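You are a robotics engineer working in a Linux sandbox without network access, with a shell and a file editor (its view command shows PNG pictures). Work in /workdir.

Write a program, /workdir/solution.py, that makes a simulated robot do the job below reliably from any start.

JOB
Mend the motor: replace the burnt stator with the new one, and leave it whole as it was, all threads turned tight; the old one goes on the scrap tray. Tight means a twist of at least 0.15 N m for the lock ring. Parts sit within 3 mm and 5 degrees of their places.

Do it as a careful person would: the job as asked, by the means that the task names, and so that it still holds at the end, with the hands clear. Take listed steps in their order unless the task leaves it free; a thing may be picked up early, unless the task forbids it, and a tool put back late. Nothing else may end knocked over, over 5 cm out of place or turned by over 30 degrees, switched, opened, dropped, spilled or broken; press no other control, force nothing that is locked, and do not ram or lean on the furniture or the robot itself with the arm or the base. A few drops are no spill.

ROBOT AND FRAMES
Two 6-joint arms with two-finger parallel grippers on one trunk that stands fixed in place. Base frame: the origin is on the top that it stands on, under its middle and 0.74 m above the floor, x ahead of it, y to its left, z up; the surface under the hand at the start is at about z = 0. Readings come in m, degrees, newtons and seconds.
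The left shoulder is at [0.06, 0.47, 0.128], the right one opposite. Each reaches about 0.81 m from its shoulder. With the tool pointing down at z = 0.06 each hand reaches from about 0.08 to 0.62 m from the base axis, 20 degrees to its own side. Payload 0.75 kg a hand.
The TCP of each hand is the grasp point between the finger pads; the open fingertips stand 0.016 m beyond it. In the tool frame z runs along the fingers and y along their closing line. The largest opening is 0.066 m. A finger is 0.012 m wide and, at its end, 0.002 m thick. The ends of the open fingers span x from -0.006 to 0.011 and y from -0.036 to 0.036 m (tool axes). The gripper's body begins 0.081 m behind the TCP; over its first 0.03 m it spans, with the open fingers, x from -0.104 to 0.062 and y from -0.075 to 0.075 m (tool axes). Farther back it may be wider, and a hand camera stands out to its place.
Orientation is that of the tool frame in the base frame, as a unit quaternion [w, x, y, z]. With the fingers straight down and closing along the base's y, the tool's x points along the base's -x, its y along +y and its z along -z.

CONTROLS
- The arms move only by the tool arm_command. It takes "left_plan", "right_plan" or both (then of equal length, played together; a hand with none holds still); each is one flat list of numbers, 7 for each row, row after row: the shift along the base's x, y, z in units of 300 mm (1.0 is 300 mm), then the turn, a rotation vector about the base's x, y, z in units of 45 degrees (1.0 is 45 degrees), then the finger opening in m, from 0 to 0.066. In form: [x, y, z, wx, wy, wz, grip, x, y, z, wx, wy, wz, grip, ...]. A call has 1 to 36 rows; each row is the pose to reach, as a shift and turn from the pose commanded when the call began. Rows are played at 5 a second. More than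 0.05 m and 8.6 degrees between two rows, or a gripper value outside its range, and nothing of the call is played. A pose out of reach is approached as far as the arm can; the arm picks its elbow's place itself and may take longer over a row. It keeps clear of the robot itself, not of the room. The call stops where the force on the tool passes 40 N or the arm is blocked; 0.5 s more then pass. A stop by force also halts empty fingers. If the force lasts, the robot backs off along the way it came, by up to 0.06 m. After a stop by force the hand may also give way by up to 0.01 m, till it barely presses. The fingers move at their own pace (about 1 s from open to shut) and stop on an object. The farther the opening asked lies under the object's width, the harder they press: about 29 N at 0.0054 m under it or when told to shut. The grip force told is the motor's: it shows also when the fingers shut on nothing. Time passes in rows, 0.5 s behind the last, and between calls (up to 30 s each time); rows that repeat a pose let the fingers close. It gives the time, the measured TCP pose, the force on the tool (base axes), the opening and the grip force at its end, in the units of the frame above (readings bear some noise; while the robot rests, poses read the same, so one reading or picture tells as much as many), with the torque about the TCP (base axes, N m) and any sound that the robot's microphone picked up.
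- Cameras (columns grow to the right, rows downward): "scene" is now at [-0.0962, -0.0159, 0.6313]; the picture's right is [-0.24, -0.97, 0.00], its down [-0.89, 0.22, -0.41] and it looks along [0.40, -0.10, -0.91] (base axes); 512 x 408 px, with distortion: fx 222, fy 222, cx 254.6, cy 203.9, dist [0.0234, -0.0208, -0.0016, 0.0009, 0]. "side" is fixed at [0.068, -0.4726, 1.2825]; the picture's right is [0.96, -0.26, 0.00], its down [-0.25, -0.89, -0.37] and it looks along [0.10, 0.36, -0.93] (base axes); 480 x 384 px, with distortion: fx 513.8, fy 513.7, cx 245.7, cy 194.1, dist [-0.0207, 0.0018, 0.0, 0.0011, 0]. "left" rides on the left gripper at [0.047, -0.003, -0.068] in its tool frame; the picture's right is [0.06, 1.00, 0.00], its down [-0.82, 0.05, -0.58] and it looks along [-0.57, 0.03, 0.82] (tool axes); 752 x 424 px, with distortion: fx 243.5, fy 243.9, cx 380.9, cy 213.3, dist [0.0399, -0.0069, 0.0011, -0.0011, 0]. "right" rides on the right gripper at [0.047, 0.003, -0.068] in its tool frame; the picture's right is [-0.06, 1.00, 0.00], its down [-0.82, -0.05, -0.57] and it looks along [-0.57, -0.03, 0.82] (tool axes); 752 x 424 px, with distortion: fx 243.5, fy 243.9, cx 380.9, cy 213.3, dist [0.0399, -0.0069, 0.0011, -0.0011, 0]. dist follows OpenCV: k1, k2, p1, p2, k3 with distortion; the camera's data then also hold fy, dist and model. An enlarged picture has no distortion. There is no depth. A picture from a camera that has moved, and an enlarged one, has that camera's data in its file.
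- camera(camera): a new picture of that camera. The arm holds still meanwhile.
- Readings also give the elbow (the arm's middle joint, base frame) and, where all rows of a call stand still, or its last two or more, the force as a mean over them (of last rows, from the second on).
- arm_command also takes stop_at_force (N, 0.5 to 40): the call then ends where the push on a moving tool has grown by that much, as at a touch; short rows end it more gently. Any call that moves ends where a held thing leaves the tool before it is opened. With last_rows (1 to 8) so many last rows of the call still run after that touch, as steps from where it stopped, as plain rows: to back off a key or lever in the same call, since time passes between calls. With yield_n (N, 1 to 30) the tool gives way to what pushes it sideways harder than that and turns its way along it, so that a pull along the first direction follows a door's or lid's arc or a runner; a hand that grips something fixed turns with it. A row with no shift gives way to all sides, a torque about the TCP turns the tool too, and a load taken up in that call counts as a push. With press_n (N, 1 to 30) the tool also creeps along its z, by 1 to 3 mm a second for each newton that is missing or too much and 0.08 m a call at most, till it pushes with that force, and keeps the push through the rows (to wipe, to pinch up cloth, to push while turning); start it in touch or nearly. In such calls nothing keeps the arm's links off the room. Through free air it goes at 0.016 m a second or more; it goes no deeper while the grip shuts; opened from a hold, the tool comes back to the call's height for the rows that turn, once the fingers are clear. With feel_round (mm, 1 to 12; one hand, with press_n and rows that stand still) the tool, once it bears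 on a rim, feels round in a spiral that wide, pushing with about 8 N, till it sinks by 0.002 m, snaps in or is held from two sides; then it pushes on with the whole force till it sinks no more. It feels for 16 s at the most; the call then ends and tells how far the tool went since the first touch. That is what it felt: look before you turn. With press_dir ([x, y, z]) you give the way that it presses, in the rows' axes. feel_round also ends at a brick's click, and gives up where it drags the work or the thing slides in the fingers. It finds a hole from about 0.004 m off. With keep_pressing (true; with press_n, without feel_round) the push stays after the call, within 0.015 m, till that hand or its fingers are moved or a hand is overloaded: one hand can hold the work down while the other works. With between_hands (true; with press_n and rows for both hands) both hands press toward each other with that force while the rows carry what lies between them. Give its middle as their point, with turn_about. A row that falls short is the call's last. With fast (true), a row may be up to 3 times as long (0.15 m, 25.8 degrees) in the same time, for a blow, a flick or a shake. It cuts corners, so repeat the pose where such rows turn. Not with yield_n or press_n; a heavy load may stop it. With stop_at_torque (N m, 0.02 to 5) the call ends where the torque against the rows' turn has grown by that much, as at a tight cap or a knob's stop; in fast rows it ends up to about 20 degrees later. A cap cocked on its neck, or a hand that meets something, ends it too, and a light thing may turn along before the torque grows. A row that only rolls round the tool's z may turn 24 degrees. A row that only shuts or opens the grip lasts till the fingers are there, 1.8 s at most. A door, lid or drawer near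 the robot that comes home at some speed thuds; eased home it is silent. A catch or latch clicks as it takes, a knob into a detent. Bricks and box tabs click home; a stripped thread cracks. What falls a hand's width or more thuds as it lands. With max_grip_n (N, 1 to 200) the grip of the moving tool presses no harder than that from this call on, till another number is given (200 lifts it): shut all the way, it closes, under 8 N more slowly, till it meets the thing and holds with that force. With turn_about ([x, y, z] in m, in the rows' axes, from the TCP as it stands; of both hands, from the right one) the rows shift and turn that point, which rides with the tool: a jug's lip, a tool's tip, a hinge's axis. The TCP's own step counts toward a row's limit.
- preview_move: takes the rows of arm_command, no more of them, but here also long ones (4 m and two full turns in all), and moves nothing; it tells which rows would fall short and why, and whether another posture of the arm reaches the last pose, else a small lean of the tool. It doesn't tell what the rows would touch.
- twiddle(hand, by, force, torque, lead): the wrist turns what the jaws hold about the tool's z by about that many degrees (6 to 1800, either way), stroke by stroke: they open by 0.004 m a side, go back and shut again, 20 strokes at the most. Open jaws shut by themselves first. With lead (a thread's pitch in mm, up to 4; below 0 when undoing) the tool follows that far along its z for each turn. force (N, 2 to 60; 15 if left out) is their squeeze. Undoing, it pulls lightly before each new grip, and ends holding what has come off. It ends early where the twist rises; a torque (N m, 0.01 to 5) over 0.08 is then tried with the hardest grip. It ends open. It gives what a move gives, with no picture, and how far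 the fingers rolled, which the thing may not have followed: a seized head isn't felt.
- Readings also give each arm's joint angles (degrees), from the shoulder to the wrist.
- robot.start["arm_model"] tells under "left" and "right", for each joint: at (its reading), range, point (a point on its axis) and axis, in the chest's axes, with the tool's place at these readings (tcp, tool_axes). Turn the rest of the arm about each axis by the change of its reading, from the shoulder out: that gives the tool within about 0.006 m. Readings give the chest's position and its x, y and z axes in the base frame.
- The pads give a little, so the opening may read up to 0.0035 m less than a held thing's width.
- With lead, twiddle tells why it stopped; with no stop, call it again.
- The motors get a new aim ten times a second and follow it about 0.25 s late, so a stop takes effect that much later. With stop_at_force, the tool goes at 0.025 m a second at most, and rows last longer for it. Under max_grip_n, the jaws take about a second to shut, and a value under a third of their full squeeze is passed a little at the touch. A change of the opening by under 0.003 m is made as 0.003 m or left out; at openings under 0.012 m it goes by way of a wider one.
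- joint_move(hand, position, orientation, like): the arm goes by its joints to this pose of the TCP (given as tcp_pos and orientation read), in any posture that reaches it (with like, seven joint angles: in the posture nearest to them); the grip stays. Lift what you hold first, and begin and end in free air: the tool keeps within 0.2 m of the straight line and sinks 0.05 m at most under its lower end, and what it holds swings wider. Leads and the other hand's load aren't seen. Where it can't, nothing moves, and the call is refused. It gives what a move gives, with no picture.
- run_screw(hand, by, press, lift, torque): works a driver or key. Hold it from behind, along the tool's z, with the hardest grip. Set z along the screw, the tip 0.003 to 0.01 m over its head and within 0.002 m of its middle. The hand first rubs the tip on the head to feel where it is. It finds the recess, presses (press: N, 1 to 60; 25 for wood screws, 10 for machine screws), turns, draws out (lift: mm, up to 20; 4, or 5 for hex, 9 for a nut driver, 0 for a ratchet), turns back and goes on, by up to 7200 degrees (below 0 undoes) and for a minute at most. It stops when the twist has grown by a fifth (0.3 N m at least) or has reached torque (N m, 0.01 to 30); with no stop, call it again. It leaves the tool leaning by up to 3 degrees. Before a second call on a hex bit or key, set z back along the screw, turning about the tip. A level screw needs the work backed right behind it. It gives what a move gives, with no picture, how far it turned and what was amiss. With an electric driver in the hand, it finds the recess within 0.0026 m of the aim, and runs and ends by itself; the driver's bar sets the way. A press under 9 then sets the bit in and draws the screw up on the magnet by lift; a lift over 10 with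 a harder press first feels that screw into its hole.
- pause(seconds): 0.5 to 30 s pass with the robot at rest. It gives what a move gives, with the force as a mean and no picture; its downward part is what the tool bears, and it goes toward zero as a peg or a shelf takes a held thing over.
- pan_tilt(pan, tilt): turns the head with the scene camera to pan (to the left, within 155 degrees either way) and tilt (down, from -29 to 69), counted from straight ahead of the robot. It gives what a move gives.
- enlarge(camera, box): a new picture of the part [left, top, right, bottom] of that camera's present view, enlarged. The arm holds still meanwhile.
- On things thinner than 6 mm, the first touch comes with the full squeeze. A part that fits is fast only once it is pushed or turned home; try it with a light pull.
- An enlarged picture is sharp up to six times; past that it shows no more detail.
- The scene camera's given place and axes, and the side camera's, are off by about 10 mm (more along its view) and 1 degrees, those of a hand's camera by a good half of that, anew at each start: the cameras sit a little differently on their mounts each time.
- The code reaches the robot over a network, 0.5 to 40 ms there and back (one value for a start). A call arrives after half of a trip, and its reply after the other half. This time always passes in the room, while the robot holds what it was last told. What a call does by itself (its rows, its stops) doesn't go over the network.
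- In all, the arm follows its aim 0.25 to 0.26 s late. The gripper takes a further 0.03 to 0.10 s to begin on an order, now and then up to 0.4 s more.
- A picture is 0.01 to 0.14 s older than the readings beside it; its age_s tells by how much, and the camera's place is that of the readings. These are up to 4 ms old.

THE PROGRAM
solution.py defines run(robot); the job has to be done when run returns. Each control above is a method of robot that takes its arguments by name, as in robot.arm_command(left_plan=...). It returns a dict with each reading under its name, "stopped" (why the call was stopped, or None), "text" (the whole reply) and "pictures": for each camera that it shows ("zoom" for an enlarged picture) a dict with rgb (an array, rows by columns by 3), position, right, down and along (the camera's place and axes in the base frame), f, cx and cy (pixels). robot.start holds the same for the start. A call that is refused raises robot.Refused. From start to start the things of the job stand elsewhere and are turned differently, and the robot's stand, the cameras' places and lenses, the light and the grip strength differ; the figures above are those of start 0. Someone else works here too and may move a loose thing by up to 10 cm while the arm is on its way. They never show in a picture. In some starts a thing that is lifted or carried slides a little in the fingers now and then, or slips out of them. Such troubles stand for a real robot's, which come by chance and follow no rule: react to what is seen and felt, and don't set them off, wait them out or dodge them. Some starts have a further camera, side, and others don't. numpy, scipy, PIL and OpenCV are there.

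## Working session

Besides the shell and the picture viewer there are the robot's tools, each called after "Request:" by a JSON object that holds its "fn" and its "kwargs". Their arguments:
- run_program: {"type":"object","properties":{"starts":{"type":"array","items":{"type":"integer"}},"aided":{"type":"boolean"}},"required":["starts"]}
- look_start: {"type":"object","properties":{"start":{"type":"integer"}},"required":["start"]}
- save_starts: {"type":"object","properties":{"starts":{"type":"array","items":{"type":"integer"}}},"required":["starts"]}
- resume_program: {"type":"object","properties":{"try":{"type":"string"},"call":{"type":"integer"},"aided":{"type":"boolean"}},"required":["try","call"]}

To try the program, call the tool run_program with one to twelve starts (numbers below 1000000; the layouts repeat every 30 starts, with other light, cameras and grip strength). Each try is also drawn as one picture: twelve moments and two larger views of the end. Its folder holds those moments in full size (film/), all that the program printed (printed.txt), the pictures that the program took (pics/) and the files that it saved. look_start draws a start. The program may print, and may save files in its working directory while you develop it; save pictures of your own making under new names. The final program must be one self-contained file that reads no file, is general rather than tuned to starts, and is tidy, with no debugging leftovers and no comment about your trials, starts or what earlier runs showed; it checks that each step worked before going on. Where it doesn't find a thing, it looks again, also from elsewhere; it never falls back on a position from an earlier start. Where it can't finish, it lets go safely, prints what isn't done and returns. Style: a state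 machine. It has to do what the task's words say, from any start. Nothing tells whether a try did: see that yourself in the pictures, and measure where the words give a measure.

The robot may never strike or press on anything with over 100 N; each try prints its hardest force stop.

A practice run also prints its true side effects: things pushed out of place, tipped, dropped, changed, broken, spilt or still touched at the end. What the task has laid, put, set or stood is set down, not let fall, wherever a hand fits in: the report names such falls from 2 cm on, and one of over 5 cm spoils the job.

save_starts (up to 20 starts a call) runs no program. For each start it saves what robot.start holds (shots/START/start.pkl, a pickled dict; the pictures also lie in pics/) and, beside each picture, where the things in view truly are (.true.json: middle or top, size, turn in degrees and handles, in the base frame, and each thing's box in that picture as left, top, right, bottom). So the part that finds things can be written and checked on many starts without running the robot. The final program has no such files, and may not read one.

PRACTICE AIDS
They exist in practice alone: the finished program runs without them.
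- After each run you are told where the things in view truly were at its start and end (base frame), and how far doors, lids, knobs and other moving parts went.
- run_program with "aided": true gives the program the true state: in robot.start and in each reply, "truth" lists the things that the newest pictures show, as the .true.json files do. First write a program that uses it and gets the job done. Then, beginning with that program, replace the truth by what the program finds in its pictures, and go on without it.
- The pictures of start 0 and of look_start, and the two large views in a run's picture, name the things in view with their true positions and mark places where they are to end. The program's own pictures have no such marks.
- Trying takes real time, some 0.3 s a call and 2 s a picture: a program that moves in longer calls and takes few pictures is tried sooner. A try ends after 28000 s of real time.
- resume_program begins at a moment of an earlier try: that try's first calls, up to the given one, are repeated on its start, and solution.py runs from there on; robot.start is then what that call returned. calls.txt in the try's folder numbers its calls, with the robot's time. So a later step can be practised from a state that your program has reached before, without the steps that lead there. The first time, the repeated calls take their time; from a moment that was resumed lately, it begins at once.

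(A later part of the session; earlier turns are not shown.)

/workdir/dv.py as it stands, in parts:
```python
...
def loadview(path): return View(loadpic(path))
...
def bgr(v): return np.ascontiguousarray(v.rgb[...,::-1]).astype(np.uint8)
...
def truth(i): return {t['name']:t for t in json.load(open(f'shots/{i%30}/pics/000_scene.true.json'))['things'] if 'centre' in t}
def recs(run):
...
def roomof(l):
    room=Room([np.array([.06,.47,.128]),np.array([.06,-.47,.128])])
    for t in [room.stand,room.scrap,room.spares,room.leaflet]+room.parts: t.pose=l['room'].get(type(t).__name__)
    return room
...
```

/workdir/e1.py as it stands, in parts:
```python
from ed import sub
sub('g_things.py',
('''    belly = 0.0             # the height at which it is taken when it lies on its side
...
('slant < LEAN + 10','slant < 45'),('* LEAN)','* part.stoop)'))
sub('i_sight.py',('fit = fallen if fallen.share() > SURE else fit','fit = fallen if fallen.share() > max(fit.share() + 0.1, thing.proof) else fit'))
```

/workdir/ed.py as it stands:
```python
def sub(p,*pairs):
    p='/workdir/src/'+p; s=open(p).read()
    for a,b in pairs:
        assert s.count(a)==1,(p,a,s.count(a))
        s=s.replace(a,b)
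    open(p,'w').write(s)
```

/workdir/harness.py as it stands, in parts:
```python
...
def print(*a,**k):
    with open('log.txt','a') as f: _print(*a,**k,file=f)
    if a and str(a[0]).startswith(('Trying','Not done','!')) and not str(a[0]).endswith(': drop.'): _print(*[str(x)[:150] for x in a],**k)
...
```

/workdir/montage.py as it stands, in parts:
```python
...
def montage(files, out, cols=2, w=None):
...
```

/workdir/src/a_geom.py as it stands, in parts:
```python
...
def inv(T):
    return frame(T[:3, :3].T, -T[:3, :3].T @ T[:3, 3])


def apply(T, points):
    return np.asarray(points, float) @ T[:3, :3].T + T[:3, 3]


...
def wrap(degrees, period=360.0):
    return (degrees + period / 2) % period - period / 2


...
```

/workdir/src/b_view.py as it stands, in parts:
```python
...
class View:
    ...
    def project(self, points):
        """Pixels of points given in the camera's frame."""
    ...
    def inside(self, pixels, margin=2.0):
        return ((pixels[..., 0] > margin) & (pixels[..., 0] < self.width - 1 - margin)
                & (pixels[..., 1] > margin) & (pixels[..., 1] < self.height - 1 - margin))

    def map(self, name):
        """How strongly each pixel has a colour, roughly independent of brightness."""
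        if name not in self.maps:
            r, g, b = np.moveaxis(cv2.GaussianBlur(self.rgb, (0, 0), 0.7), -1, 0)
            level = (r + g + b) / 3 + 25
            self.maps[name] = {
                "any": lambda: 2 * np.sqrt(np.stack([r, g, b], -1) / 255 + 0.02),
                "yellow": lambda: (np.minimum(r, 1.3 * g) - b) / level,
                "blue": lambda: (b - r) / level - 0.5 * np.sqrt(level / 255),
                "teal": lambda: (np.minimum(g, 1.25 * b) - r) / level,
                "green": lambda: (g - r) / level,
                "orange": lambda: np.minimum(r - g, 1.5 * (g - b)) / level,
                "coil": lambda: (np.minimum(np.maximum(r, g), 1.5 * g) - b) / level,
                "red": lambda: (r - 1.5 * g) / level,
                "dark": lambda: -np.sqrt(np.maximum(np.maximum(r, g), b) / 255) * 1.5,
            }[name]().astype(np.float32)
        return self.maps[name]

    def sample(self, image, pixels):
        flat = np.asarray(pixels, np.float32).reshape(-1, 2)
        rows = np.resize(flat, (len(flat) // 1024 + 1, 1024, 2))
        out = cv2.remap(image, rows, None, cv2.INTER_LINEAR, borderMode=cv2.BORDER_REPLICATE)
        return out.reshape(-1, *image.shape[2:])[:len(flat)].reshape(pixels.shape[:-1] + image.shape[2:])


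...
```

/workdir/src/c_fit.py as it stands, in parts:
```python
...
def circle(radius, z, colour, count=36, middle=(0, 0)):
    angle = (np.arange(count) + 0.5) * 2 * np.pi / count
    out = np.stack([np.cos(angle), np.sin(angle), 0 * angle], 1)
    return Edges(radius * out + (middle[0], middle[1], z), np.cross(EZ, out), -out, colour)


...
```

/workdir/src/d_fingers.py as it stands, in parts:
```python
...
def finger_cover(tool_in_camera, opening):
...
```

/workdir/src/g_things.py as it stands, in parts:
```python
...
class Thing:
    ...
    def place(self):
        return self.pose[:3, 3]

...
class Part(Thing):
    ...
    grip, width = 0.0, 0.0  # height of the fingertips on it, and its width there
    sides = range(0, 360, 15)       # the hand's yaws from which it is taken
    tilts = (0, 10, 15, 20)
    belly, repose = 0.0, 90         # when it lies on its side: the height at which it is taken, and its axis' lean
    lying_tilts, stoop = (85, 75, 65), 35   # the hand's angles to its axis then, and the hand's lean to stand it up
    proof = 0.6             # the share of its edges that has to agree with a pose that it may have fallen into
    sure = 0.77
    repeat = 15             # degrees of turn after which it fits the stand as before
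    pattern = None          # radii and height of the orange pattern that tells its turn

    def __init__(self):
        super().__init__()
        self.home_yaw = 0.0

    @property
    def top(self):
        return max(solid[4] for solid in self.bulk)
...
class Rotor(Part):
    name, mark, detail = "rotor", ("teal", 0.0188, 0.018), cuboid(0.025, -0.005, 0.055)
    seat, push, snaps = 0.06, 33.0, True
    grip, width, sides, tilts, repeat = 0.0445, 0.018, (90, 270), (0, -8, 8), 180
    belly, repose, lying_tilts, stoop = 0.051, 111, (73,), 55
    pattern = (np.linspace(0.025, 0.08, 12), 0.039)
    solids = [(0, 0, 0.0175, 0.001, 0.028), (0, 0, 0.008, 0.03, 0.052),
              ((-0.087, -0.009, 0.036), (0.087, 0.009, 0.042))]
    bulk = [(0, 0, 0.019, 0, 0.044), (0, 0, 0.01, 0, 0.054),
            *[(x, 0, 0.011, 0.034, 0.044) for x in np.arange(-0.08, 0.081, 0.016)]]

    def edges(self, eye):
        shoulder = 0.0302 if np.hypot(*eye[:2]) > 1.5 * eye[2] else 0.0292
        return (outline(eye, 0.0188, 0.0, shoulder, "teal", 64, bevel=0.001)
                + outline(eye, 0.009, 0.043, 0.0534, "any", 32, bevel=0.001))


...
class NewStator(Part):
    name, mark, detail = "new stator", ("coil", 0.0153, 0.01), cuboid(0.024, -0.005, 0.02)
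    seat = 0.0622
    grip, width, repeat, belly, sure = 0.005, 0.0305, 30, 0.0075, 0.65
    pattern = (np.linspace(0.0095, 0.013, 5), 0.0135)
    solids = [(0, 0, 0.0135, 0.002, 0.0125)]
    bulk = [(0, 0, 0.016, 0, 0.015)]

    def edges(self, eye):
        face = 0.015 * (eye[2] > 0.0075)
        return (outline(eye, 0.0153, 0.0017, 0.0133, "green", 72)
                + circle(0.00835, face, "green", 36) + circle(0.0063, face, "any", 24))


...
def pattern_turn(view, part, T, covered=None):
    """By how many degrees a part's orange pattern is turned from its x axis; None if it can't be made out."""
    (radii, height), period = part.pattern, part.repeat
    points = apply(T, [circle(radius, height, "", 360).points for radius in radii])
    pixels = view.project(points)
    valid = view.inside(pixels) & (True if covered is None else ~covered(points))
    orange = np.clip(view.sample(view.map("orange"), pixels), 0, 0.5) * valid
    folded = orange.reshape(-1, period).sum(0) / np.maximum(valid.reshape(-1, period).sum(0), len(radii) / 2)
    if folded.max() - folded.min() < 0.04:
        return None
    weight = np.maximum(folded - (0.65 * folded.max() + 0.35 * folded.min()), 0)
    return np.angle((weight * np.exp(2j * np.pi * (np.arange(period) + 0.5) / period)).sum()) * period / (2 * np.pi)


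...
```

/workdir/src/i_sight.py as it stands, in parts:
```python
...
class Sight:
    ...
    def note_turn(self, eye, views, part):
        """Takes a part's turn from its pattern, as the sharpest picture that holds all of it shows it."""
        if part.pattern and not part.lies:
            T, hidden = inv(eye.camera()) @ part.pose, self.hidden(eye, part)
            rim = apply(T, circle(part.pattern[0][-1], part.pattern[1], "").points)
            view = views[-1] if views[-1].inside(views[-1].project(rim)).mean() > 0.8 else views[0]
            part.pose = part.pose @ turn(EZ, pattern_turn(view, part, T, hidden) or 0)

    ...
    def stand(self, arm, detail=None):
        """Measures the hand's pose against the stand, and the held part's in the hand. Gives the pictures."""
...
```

View /workdir/v/a.png

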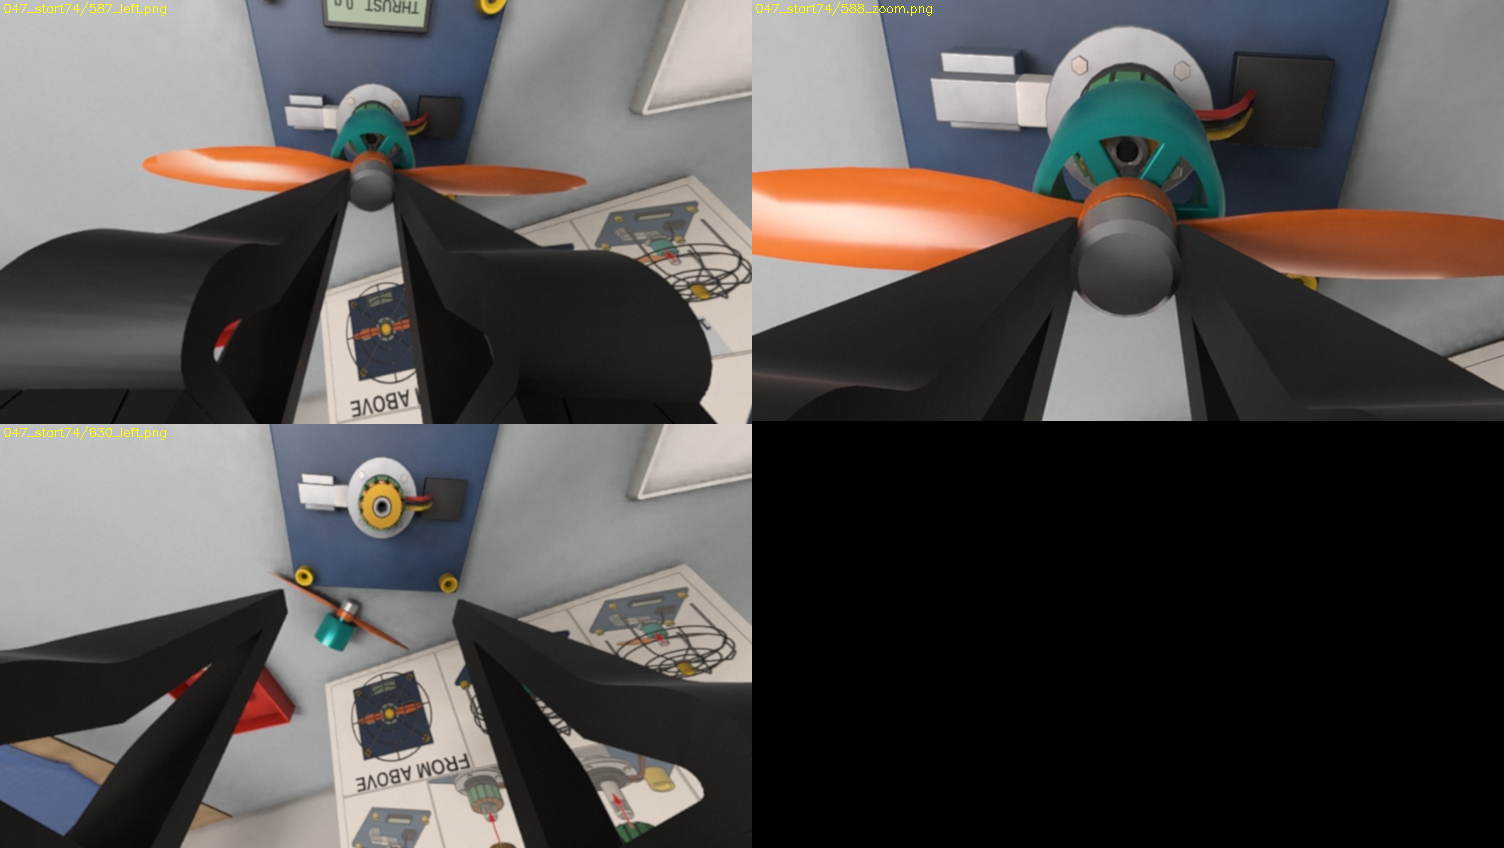

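```bash
cd /workdir && for f in runs/04[67]_*/log.txt; do sed -n '/ROTOR_ON call/,/GUARD_ON call/p' $f | grep "feel:" | tail -1 | sed 's/.*feel: True//' | cut -c1-190 | sed "s|^|${f:5:11} |"; done;  for f in runs/047_*/log.txt; do sed -n '/GUARD_ON call/,$p' $f | grep "feel:" | tail -1 | sed 's/.*feel: True//' | cut -c1-190 | sed "s|^|${f:5:11} G|"; done; for f in runs/047_*/log.txt; do sed -n '/FIT_STATOR call/,/RING_ON call/p' $f | grep "feel:" | tail -1 | sed 's/.*feel: True//' | cut -c1-190 | sed "s|^|${f:5:11} S|"; done
```

```text
046_start30  81.3:3 80.3:2 78.0:3 75.5:3 73.3:2 70.8:2 69.6:2 67.2:2 65.7:1 63.2:2 62.1:2 61.0:4 60.1:7 60.1:11 59.9:12 60.0:13 59.9:15 59.8:17 59.8:17 59.7:19 58.7:20
046_start32  81.8:2 80.1:2 78.1:2 76.2:3 74.4:2 72.2:2 68.8:2 67.7:1 65.2:1 63.6:2 62.3:3 61.7:6 61.0:11 61.0:12 60.9:14 60.9:14 60.8:18 60.8:19 60.8:20 60.7:21 59.7:22 58.4:22 57.5:26
046_start34  79.8:2 77.4:2 76.5:2 73.3:2 72.0:2 69.6:1 68.5:3 65.7:1 64.6:1 62.0:3 61.9:3 60.8:8 60.6:12 60.6:12 60.6:14 60.5:16 60.5:16 60.3:19 60.4:18 60.3:20 59.1:21
046_start35  79.6:1 78.9:2 76.9:3 74.4:2 72.4:3 71.1:4 69.0:2 67.2:2 65.0:2 62.7:1 62.0:4 61.6:4 61.0:10 60.8:13 60.8:15 60.8:16 60.7:18 60.7:20 59.7:21
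046_start37  81.9:1 79.5:2 77.9:2 75.9:2 74.2:3 71.4:1 70.3:2 67.8:2 66.0:2 63.4:2 62.2:3 61.4:8 61.4:10 61.2:13 61.3:14 61.2:16 61.2:17 61.0:18 61.1:21 61.0:22 60.4:24
046_start38  79.6:2 77.6:3 76.3:2 74.0:1 73.2:2 70.6:2 67.2:1 65.8:1 63.8:2 62.8:2 61.4:4 61.0:4 60.9:7 60.7:12 60.7:14 60.5:15 60.5:17 60.5:18 60.3:19 60.2:22 59.4:23 58.1:24
046_start41  79.1:2 76.6:2 75.9:1 74.9:2 71.7:3 69.9:2 68.4:2 66.9:2 64.9:2 63.1:2 61.7:3 61.3:6 60.5:10 60.3:12 60.4:13 60.4:14 60.4:14 60.4:16 60.4:17 60.3:19 60.2:20 59.4:22
046_start42  80.1:2 78.5:2 77.0:2 75.2:1 72.6:2 71.1:2 70.3:2 68.6:2 66.9:2 64.6:2 62.4:3 61.5:4 61.3:9 61.3:13 61.3:14 61.3:15 61.1:18 61.2:18 61.1:21 60.0:22
046_start43  81.5:2 78.3:2 77.4:2 74.6:1 73.8:2 71.7:2 68.9:2 66.8:2 64.6:3 62.6:3 61.4:5 61.2:8 61.1:12 61.0:13 61.0:14 61.0:16 60.9:17 60.9:18 60.9:19 60.6:21 59.7:21 58.9:22
046_start46  78.7:1 77.3:0 75.9:2 73.2:2 72.5:3 71.2:1 69.3:2 66.6:2 66.2:1 64.7:2 62.3:2 61.5:10 61.5:9 61.4:11 61.5:14 61.3:14 61.2:15 61.2:15 61.1:18 61.1:19 61.1:20 60.6:20 59.6:21 58.3:23
046_start47  79.9:1 79.0:2 78.3:2 75.9:1 74.1:1 72.1:1 71.4:2 69.7:2 68.3:2 66.0:1 64.8:1 61.8:2 61.4:4 60.9:8 61.0:11 60.9:11 60.8:13 60.8:15 60.7:16 60.7:18 60.7:18 60.6:20 60.1:21 59.1:22 58.1:23
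046_start49  79.2:1 77.9:2 76.1:2 74.3:3 72.8:3 71.2:2 69.1:2 66.6:1 64.4:2 62.3:3 60.8:5 60.6:10 60.7:11 60.5:13 60.6:14 60.5:16 60.4:18 60.4:20 59.2:20 58.0:21 55.3:21
047_start41  82.3:1 80.5:2 78.2:1 76.9:2 76.1:2 74.7:4 71.5:1 70.6:2 69.3:2 65.9:3 64.9:2 63.6:2 61.6:4 61.4:5 60.5:10 60.5:12 60.5:12 60.5:14 60.4:15 60.5:16 60.4:16 60.4:19 60.3:20 59.5:21
047_start60  81.3:2 80.6:2 78.6:4 75.5:2 73.9:2 72.3:2 70.7:2 69.5:2 67.3:2 65.5:3 63.4:2 62.1:4 61.1:8 61.1:11 61.1:12 61.1:13 61.1:13 61.0:14 61.0:16 61.0:18 61.0:19 59.9:21
047_start61  83.2:0 82.2:2 78.5:2 76.5:1 74.0:2 73.2:2 72.7:2 72.0:2 69.8:3 68.5:2 65.2:1 62.9:2 62.8:2 60.9:7 60.7:9 60.7:8 60.7:10 60.7:12 60.6:13 60.7:14 60.6:16 60.5:16 60.5:18 60.5:19 59.6:21 58.8:
047_start63  82.7:1 80.3:1 80.1:2 77.1:1 76.0:3 74.5:1 72.7:2 69.9:2 69.5:2 67.2:2 65.3:2 64.5:3 62.3:3 61.5:5 61.2:8 61.2:12 61.1:13 61.1:14 61.1:15 61.0:17 61.0:19 61.0:19 60.9:21 59.0:20
047_start69  81.7:2 80.4:2 79.6:6 79.1:8 73.7:2 70.9:2 68.4:2 67.6:2 65.6:2 63.8:2 61.7:5 61.5:11 61.6:12 61.5:13 61.4:14 61.5:15 61.4:17 61.5:19 61.4:21 60.4:22 59.4:23 58.2:23
047_start70  82.7:2 81.2:2 79.4:2 78.8:5 76.0:2 72.9:2 72.2:2 69.1:2 68.7:2 66.1:2 64.2:2 63.2:2 61.9:4 61.2:10 61.2:12 61.1:12 61.0:11 61.0:16 61.0:17 60.9:18 60.9:19 60.2:21 59.0:21
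047_start74  81.2:1 79.6:6 79.7:10 79.6:10 79.6:11 79.5:14 79.4:16 79.3:16 79.3:16 79.0:19 78.5:20 77.7:20 77.2:20 76.9:22 76.5:24 76.0:25 75.5:26 75.2:27 74.8:30 74.8:32 74.7:33 74.5:36
047_start75  81.9:1 80.7:2 79.7:2 77.3:1 74.8:2 73.5:2 71.7:3 69.8:1 67.9:2 65.7:2 64.0:3 62.1:2 60.9:9 60.8:11 60.8:12 60.8:14 60.7:16 60.7:17 60.6:18 60.6:20 60.5:21 59.6:22
047_start76  77.8:4 77.1:1 76.6:2 73.6:1 71.6:2 68.6:3 67.9:2 66.5:3 64.8:2 62.0:2 61.0:5 60.6:11 60.5:12 60.5:12 60.5:15 60.4:17 60.3:18 60.3:20 60.5:20 58.8:20 57.4:22
047_start78  79.7:2 79.8:2 77.5:2 76.0:2 73.9:2 71.5:2 70.0:2 67.5:2 66.2:3 64.3:2 62.6:2 61.1:5 60.1:8 60.0:10 60.1:12 60.0:13 59.7:14 59.7:17 59.6:18 59.5:19 58.9:22
047_start79  79.1:1 78.0:3 75.0:1 74.0:2 72.4:2 70.2:3 68.1:3 66.1:2 64.0:1 62.3:2 60.8:5 60.6:8 60.5:11 60.0:13 59.9:16 59.9:16 59.7:18 59.7:20 59.3:22 57.2:22
047_start41 G 18.3:1 15.7:1 14.7:2 13.6:4 13.5:7 13.6:9 13.6:10 13.5:12 13.5:11 13.2:12 13.2:13 13.1:15 13.2:16 12.3:17
047_start60 G 18.5:2 17.0:1 15.2:1 14.0:3 13.7:6 13.5:8 13.5:9 13.4:11 13.3:13 13.3:14 13.4:15 13.3:16 13.1:17
047_start61 G 18.1:1 16.2:0 14.7:-0 13.8:3 13.8:6 13.7:10 13.7:9 13.3:10 13.2:13 13.2:14 13.1:14 13.2:16 12.7:18
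047_start63 G 18.9:1 17.0:0 16.1:0 14.3:3 13.7:4 13.6:5 13.5:9 13.5:9 13.4:11 13.4:12 13.1:12 13.0:14 12.9:14 12.9:16 12.2:18
047_start69 G 17.8:1 17.3:1 15.0:1 13.5:2 13.3:9 13.3:10 13.2:11 13.2:12 13.1:13 13.1:14 12.1:16
047_start70 G 19.3:4 19.3:7 19.1:10 19.0:11 18.8:11 18.9:13 18.9:15 18.9:16 18.9:16 18.3:19
047_start75 G 15.9:2 14.5:2 14.0:5 13.7:8 13.5:10 13.5:12 13.4:13 13.4:14 13.4:15 13.4:16 13.2:17
047_start76 G 17.3:0 15.9:-0 15.8:1 14.6:0 14.3:1 13.9:4 13.2:5 13.2:8 13.0:10 13.1:9 12.9:12 12.8:13 12.8:13 12.7:15 12.7:16 11.9:16
047_start78 G 17.7:1 15.6:1 13.6:1 13.2:4 13.3:9 13.1:10 12.8:12 12.7:13 12.8:14 12.7:15 12.5:17
047_start79 G 17.2:1 14.4:0 13.3:3 13.1:3 12.9:8 12.6:11 12.5:12 12.4:14 12.4:15 12.4:16 11.6:18
047_start41 S 80.8:2 78.0:1 76.8:1 74.6:3 72.4:2 70.3:2 68.5:2 66.6:3 64.8:2 62.6:6 62.5:9 62.5:10
047_start60 S 80.2:2 78.4:2 76.6:3 74.5:3 72.8:2 70.6:3 68.3:3 66.7:2 65.0:2 62.8:1 62.5:8
047_start61 S 82.0:2 81.1:2 80.0:2 77.7:2 76.4:2 75.1:2 73.6:3 72.0:2 68.4:1 66.1:2 64.8:2 62.5:5 62.5:9
047_start63 S 80.4:2 78.6:2 76.8:2 74.3:2 72.4:3 69.5:2 68.3:1 66.4:3 64.1:2 63.1:7 63.2:10
047_start69 S 81.4:0 81.3:1 80.1:2 77.7:2 75.6:1 74.3:3 72.9:2 70.9:2 68.7:2 66.4:1 64.5:3 62.6:5 62.6:6 62.5:8 62.5:12
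047_start70 S 81.0:1 79.8:1 77.3:2 76.2:1 74.8:2 72.9:2 70.7:2 68.5:1 67.6:2 65.1:1 63.9:2 62.8:5 62.8:7
047_start74 S 80.8:3 78.3:2 76.7:2 75.1:2 72.8:2 71.6:2 69.4:2 66.3:2 64.9:1 63.0:6 63.0:9
047_start75 S 82.3:3 79.9:2 78.4:3 75.9:2 73.4:2 73.0:2 71.2:2 68.1:2 65.8:2 64.7:3 62.4:4 62.3:11
047_start76 S 80.2:2 78.7:1 76.0:2 73.7:2 72.6:3 69.7:2 67.0:2 65.8:3 64.9:3 63.0:2 62.8:9
047_start78 S 79.3:1 77.2:2 75.1:2 72.7:2 71.3:2 69.0:2 67.5:2 65.3:1 64.0:1 62.6:6 62.6:8 62.5:11
047_start79 S 79.9:3 78.8:2 76.8:2 74.2:2 73.1:3 71.3:2 68.4:3 65.9:2 64.5:2 62.5:4 62.4:8 62.4:10
```

```bash
cd /workdir && grep -h "<true" runs/047_start{69,75,76,61}/log.txt | grep "locate\|search" | sed 's/^ *//; s/shown [0-9.]* //; s/moved.*//' | grep -v "ring" | cut -c1-120; grep -h "<true" runs/047_start{69,75,76,61}/log.txt | grep "ring" | sed 's/.*<true/<true/; s/>.*//' | tr '\n' ' '
```

```text
[221] search: left True 0.88/6 new stator [231.8 202.6   5. ] yaw -10.0 <true 7 bel 3> 
[225] locate: True 0.84/1 new stator [231.3 202.1   4.5] yaw -10.7 <true 7 bel 3> 
[239] search: left True 0.35/186 new stator [241.4 206.7   6.4] yaw -19.3 <true -5 bel -6> 
[244] search: left True 0.85/6 new stator [238.1 206.7   6.9] yaw -27.3 <true -5 bel -14> 
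[248] locate: True 0.77/1 new stator [237.5 205.5   4.5] yaw -26.2 <true -5 bel -13> 
[299] locate: True 0.80/1 new stator [195.5 -74.2  62.8] yaw -10.6 <true 6 bel 3> 
[225] search: left True 0.85/6 new stator [289.7 219.    6.3] yaw 3.3 <true 14 bel 2> 
[229] locate: True 0.85/1 new stator [289.6 218.9   6. ] yaw 8.9 <true 14 bel 7> 
[272] locate: True 0.76/1 new stator [232.2 -47.8  62.4] yaw 39.9 <true 7 bel 8> 
[233] search: left True 0.83/6 new stator [248.9 237.2   6.4] yaw 6.0 <true -13 bel 2> 
[237] locate: True 0.90/1 new stator [248.6 236.7   6.1] yaw 12.1 <true -13 bel 8> 
[283] locate: True 0.77/1 new stator [214.5   1.7  62.8] yaw 43.7 <true 9 bel 9> 
[221] search: left True 0.90/6 new stator [311.2 224.9   6.4] yaw 11.8 <true -8 bel -10> 
[225] locate: True 0.86/1 new stator [311.2 224.6   6.2] yaw 12.4 <true -8 bel -10> 
[264] locate: True 0.76/1 new stator [259.5 -20.3  62.9] yaw -36.8 <true 1 bel 1> 
<true 6 bel 3 <true 6 bel 3 <true 6 bel 3 <true 6 bel 3 <true 6 bel 3 <true 7 bel 8 <true 7 bel 8 <true 7 bel 8 <true 7 bel 8 <true 7 bel 8 <true 7 bel 8 <true 9 bel 9 <true 9 bel 9 <true 9 bel 9 <true 9 bel 9 <true 9 bel 9 <true 1 bel 1 <true 1 bel 1 <true 1 bel 1 <true 1 bel 1 <true 1 bel 1 
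```

```bash
cd /workdir && cat > t_x.py <<'E'
from t_bench import *
tr={69:6,75:7,76:9,61:1,63:3,70:1,74:1,78:2,41:0,79:1,60:0}
ims=[]
for s,t in tr.items():
    out=[]
    for l in recs(f'runs/047_start{s}'):
        if l['tag']=='hold' and l['thing']=='NewStator':
            vs=[loadview(f) for f in l['files']]; room=roomof(l); p=room.new; T=inv(l['cam'])@p.pose
            cov=finger_cover(l['tic'],l['opening'])
            r=[pattern_turn(v,p,T,cov) for v in vs]
            out.append('/'.join('None' if x is None else f'{wrap(p.yaw+x-room.stand.yaw,30):.0f}' for x in r))
    print(s,t,out)
    if s in (75,76):
        im=bgr(vs[-1])
        for r in p.pattern[0][[0,-1]]:
            for q in vs[-1].project(apply(T,circle(r,p.pattern[1],'',72).points)): cv2.circle(im,tuple(int(x) for x in q),1,(255,0,255),-1)
        ims.append(im)
montage(ims,'v/a.png',2,752)
E
python3 t_x.py
```

```text
69 6 ['None/2', '1/4', '1/3']
75 7 ['5/10', '2/10', '3/8']
76 9 ['8/9', '7/8', '7/8']
61 1 ['-2/2', '-1/2', '-1/3']
63 3 ['6/8', '7/9', '6/8']
70 1 ['1/2', '1/2', '1/2']
74 1 ['-8/-8', '-8/-8', '-8/-7']
78 2 ['-5/6', '-4/5', '-4/4']
41 0 ['-1/1', '-2/0', '-2/0']
79 1 ['-1/1', '-1/1', '-1/1']
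60 0 ['-10/-13', '-9/-12', '-10/-14']
```

View /workdir/v/a.png

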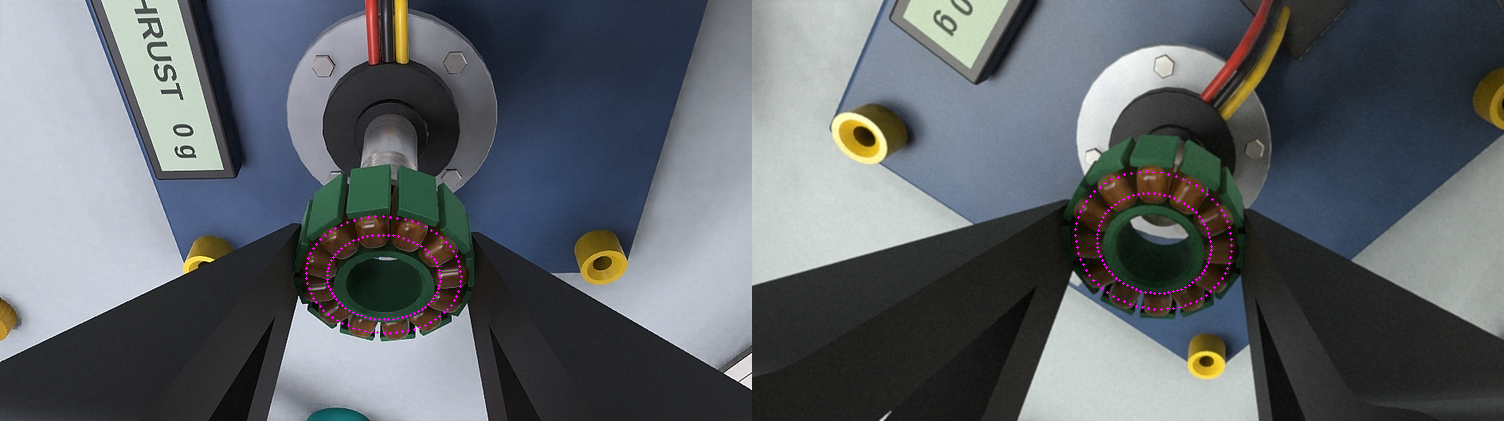

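```bash
cd /workdir && cat > t_x.py <<'E'
from t_bench import *
tr={69:6,75:7,76:9,61:1,63:3,70:1,74:1,78:2,41:0,79:1,60:0}
def harm(v,T,cov,m,radii,h):
    pts=apply(T,[circle(r,h,'',360).points for r in radii]); px=v.project(pts); ok=v.inside(px)&~cov(pts)
    im=m(v); s=v.sample(im,px); s=s-ndimage.uniform_filter1d(s,30,axis=1,mode='wrap')
    z=(s*ok*np.exp(2j*np.pi*(np.arange(360)+.5)/30)).sum()/ok.sum()
    return np.angle(z)*30/2/np.pi
maps=dict(orange=lambda v:v.map('orange'),red=lambda v:np.sqrt(v.rgb[...,0]),bright=lambda v:-v.map('dark'),rg=lambda v:-v.map('green'),rb=lambda v:v.rgb[...,0]-v.rgb[...,2],yellow=lambda v:v.map('yellow'))
bands=dict(coil=(np.linspace(.0095,.013,5),.0135),coil2=(np.linspace(.0105,.0125,4),.0142),coil3=(np.linspace(.0095,.012,4),.0145),tooth=(np.linspace(.0138,.0149,3),.0133))
R=collections.defaultdict(list)
for s,t in tr.items():
    T0=truth(s)
    for l in recs(f'runs/047_start{s}'):
        if l['thing']!='NewStator' or l['hand']=='scene' or len(l['files'])<2: continue
        v=loadview(l['files'][-1]); room=roomof(l); p=room.new; T=inv(l['cam'])@p.pose; cov=finger_cover(l['tic'],l['opening'])
        kind='hold' if l['tag']=='hold' else 'stand' if p.place[2]>.05 else l['tag']
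        if kind in('search','locate') and s==69 and l['call']>230: continue
        true=t if kind in('hold','stand') else T0['new stator']['yaw']-T0['thrust stand']['yaw']
        for mn,m in maps.items():
            for bn,(ra,h) in bands.items():
                R[mn,bn,kind].append(wrap(p.yaw+harm(v,T,cov,m,ra,h)-room.stand.yaw-true,30))
for mn in maps:
    for bn in bands:
        print(f'{mn:7}{bn:6}',*[f"{k} {np.median(R[mn,bn,k]):5.1f} p90 {np.percentile(np.abs(R[mn,bn,k]),90):4.1f} max {np.abs(R[mn,bn,k]).max():4.1f} |" for k in('search','locate','hold','stand')])
E
python3 t_x.py
```

```text
orange coil   search  -0.7 p90  6.9 max 13.6 | locate  -0.5 p90  1.0 max  1.6 | hold   0.0 p90  1.7 max  7.0 | stand   0.1 p90  0.9 max  9.3 |
orange coil2  search   0.1 p90 11.5 max 14.9 | locate  -0.2 p90  0.6 max  2.1 | hold  -0.1 p90  1.5 max 10.0 | stand   0.7 p90 11.9 max 14.5 |
orange coil3  search   0.1 p90 14.9 max 14.9 | locate  -0.1 p90  0.7 max 14.2 | hold  -0.3 p90 14.2 max 14.7 | stand   0.6 p90 13.8 max 14.1 |
orange tooth  search  -0.1 p90  0.5 max  0.7 | locate  -0.2 p90  0.9 max  1.2 | hold   0.5 p90  1.2 max  2.0 | stand   0.5 p90  0.8 max  0.9 |
red    coil   search  -0.1 p90  0.2 max  0.3 | locate  -0.4 p90  0.7 max  1.0 | hold  -0.1 p90  1.2 max  1.3 | stand   0.2 p90  1.1 max  1.3 |
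red    coil2  search  -0.1 p90  0.2 max  0.2 | locate  -0.2 p90  0.6 max  0.9 | hold   0.2 p90  0.8 max  1.1 | stand   0.2 p90  0.8 max  1.4 |
red    coil3  search  -0.2 p90  0.2 max  0.3 | locate  -0.1 p90  0.5 max  0.8 | hold   0.3 p90  0.8 max  1.3 | stand   0.1 p90  1.1 max  1.8 |
red    tooth  search   0.1 p90  0.2 max  0.5 | locate   0.0 p90  0.3 max  0.5 | hold   0.5 p90  1.1 max  1.7 | stand   0.0 p90  0.8 max  0.9 |
bright coil   search  -0.1 p90  0.3 max  0.3 | locate  -0.3 p90  0.8 max  1.0 | hold  -0.0 p90  1.2 max  1.3 | stand   0.2 p90  1.2 max  1.3 |
bright coil2  search  -0.1 p90  0.2 max  0.2 | locate  -0.2 p90  0.6 max  0.9 | hold   0.2 p90  0.8 max  1.1 | stand   0.1 p90  0.9 max  1.5 |
bright coil3  search  -0.2 p90  0.2 max  0.3 | locate  -0.2 p90  0.5 max  0.8 | hold   0.2 p90  0.8 max  1.3 | stand   0.1 p90  1.2 max  1.9 |
bright tooth  search   0.2 p90  0.3 max  0.5 | locate   0.0 p90  0.4 max  0.4 | hold   0.1 p90  1.0 max  1.6 | stand   0.3 p90  0.8 max  1.0 |
rg     coil   search  -0.5 p90  1.9 max 13.9 | locate  -0.3 p90  0.6 max  1.3 | hold   0.2 p90  1.4 max  5.2 | stand   0.1 p90  1.2 max  4.8 |
rg     coil2  search   0.1 p90  0.8 max 14.8 | locate  -0.2 p90  0.7 max  1.5 | hold   0.2 p90  1.4 max  6.3 | stand   0.5 p90 10.2 max 14.4 |
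rg     coil3  search   0.4 p90 14.9 max 15.0 | locate   0.0 p90  0.7 max 14.4 | hold  -0.1 p90 14.0 max 14.6 | stand   0.6 p90 12.9 max 14.2 |
rg     tooth  search  -0.1 p90  0.5 max  0.7 | locate  -0.3 p90  0.9 max  1.2 | hold   0.4 p90  1.2 max  2.1 | stand   0.5 p90  0.8 max  0.9 |
rb     coil   search  -0.1 p90  0.5 max  0.7 | locate  -0.5 p90  1.0 max  1.1 | hold  -0.3 p90  1.1 max  1.9 | stand  -0.1 p90  0.7 max  0.7 |
rb     coil2  search  -0.0 p90  0.3 max  0.8 | locate  -0.1 p90  0.8 max  0.9 | hold  -0.0 p90  1.1 max  1.6 | stand   0.2 p90  0.6 max  0.8 |
rb     coil3  search   0.0 p90  0.3 max  1.1 | locate  -0.1 p90  0.7 max  0.8 | hold  -0.0 p90  1.1 max  1.6 | stand   0.4 p90  0.8 max  1.0 |
rb     tooth  search   0.1 p90  0.4 max  0.4 | locate  -0.0 p90  0.4 max  0.5 | hold   0.5 p90  1.0 max  1.8 | stand   0.4 p90  0.9 max  1.0 |
yellow coil   search  -0.4 p90  1.0 max 14.3 | locate  -0.3 p90  1.0 max  5.5 | hold   0.6 p90  8.2 max 12.6 | stand   0.1 p90  2.9 max  5.7 |
yellow coil2  search  -0.2 p90  0.8 max 14.5 | locate  -0.2 p90  0.8 max 10.8 | hold   0.2 p90 10.2 max 13.7 | stand   0.9 p90 13.6 max 14.0 |
yellow coil3  search   0.3 p90  7.4 max 14.9 | locate   0.0 p90  0.8 max 14.3 | hold   0.2 p90 13.9 max 14.4 | stand   0.9 p90 14.0 max 14.3 |
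yellow tooth  search   0.1 p90  0.6 max  0.7 | locate  -0.2 p90  0.9 max  0.9 | hold   0.8 p90  1.2 max  2.1 | stand   0.6 p90  1.4 max  1.8 |
```

```bash
cd /workdir && grep -n '"orange"' src/*.py && cat > t_e.py <<'E'
from ed import sub
sub('b_view.py',('''"orange": lambda: np.minimum(r - g, 1.5 * (g - b)) / level,''','''"orange": lambda: np.clip(np.minimum(r - g, 1.5 * (g - b)) / level, 0, 0.5),
                "copper": lambda: np.sqrt(r / 60),'''))
sub('g_things.py',
('# radii and height of the orange pattern that tells its turn','# colour, radii and height of the pattern that tells its turn'),
('pattern = (np.linspace(0.025, 0.08, 12), 0.039)','pattern = ("orange", np.linspace(0.025, 0.08, 12), 0.039)'),
('pattern = (np.linspace(0.0095, 0.013, 5), 0.0135)','pattern = ("copper", np.linspace(0.0105, 0.0125, 4), 0.0142)'),
('''    """By how many degrees a part's orange pattern is turned from its x axis; None if it can't be made out."""
    (radii, height), period = part.pattern, part.repeat
''','''    """By how many degrees a part's pattern is turned from its x axis; None if it can't be made out."""
    (colour, radii, height), period = part.pattern, part.repeat
'''),
('''    orange = np.clip(view.sample(view.map("orange"), pixels), 0, 0.5) * valid
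    folded = orange.reshape(''','''    values = view.sample(view.map(colour), pixels) * valid
    folded = values.reshape('''),
('(0.65 * folded.max() + 0.35 * folded.min())','(folded.max() + folded.min()) / 2'))
sub('i_sight.py',('circle(part.pattern[0][-1], part.pattern[1], "")','circle(part.pattern[1][-1], part.pattern[2], "")'))
E
python3 t_e.py; cat > t_x.py <<'E'
from t_bench import *
tr={69:6,75:7,76:9,61:1,63:3,70:1,74:1,78:2,41:0,79:1,60:0}
R=collections.defaultdict(list)
for s,t in tr.items():
    T0=truth(s)
    for l in recs(f'runs/047_start{s}'):
        if l['thing'] not in('NewStator','Rotor') or l['hand']=='scene': continue
        v=loadview(l['files'][-1]); room=roomof(l); p=room.new if l['thing']=='NewStator' else room.rotor; T=inv(l['cam'])@p.pose; cov=finger_cover(l['tic'],l['opening'])
        kind='hold' if l['tag']=='hold' else 'stand' if p.place[2]>.05 else l['tag']
        if p is room.rotor:
            if p.lies: continue
            x=pattern_turn(loadview(l['files'][0]),p,T,cov); R['rotor',kind].append(99 if x is None else x); continue
        if kind in('search','locate') and s==69 and l['call']>230: continue
        true=t if kind in('hold','stand') else T0['new stator']['yaw']-T0['thrust stand']['yaw']
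        x=pattern_turn(v,p,T,cov)
        R['new',kind].append(99 if x is None else wrap(p.yaw+x-room.stand.yaw-true,30))
for k,v in sorted(R.items()): print(k,np.round(v).astype(int).tolist())
E
python3 t_x.py
```

```text
src/b_view.py:54:                "orange": lambda: np.minimum(r - g, 1.5 * (g - b)) / level,
src/g_things.py:294:    orange = np.clip(view.sample(view.map("orange"), pixels), 0, 0.5) * valid
('new', 'hold') [1, 1, 0, 0, 0, 0, 1, 0, 1, 0, 0, 0, 1, 0, 0, -1, -1, -1, 0, 0, 0, -1, -1, 0, 1, 1, 1, 0, -1, -1, 0, 0, 0]
('new', 'locate') [0, 0, 0, 0, 0, -1, -1, 0, 0, 0, -1]
('new', 'search') [0, 0, 0, 0, 0, 0, 0, 0, 0, 0, 0]
('new', 'stand') [0, -2, 0, -1, 0, -1, 1, -1, 0, 1, 0]
('rotor', 'hold') [-2, -1, 0, 0, -1, 1, 0, 0, 0, 0, 0, 0, -3, -3, -3, -3, 1, -2, -2, -2, -10, 1, 1, 1, -2, 1, 1, 1, 0, 0, 0, 0, -1, 0, 0, 0, -1, 4, 4, 4, 1, 0, 0, 0]
('rotor', 'locate') [0, 0, 0, 14, 0, 0, 0, -1, 0, 0, 0, 0, -21, 0, 0, 0, 0, 0, 0, 0, 0, 0, 0, 0]
('rotor', 'search') [0, 0, 0, 0, 0, -1, -1, 0, -16, -1, -1, 0, 0, 0, 0, 0, 0, 0]
('rotor', 'stand') [-1, 0, 0, 0, 0, 0, 0, 0, 0, 0, 0, 0, 0, 84, 78, 0, 0, 0, 0, 0, 0, 0, 0]
```

```bash
cd /workdir && cat > t_e.py <<'E'
from ed import sub
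sub('g_things.py',('(folded.max() + folded.min()) / 2','(0.65 * folded.max() + 0.35 * folded.min())'))
E
python3 t_e.py; sed -i "s/R\['rotor',kind\].append(99 if x is None else x); continue/R['rotor',kind].append(99 if x is None else x); (x and abs(x)>5) and print(s,l['call'],kind,x); continue/" t_x.py; python3 t_x.py
```

```text
75 524 locate 14.449388643955281
70 76 hold -10.150049406219095
70 555 locate -21.15460279184661
70 566 search -17.910801709792544
74 581 stand 81.67998846194536
74 589 stand 73.27904519518594
('new', 'hold') [1, 0, 0, 0, 0, 0, 1, 1, 1, 0, 0, 0, 0, 0, 0, -1, -1, -1, 0, 1, 0, -1, -1, 0, 1, 1, 1, 0, 0, -1, 1, 1, 1]
('new', 'locate') [0, 0, 0, 1, 0, -1, -1, 1, 0, 0, -1]
('new', 'search') [0, 0, 0, 0, 0, 0, 0, 0, 0, 0, 0]
('new', 'stand') [0, -3, 0, -1, 0, -1, 1, -1, 0, 1, 0]
('rotor', 'hold') [-2, 0, 0, 0, -1, 1, 0, 1, 1, 1, 1, 1, -2, -3, -3, -3, 1, -1, -1, -1, -10, 2, 2, 2, -1, 2, 2, 2, 0, 0, 0, 0, 0, 1, 0, 0, -1, 4, 5, 4, 1, 0, 0, 0]
('rotor', 'locate') [0, 0, 0, 14, 0, 0, 0, 0, 0, 0, 0, 0, -21, 0, 0, 0, 0, 0, 0, 0, 0, 0, 0, 0]
('rotor', 'search') [0, 0, 0, 0, 0, 0, 0, 0, -18, -1, -1, 0, 0, 0, 0, 0, 0, 0]
('rotor', 'stand') [0, 0, 0, 0, 0, 0, 0, 0, 0, 0, 0, 0, 0, 82, 73, 0, 0, 0, 0, 0, 0, 0, 0]
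```

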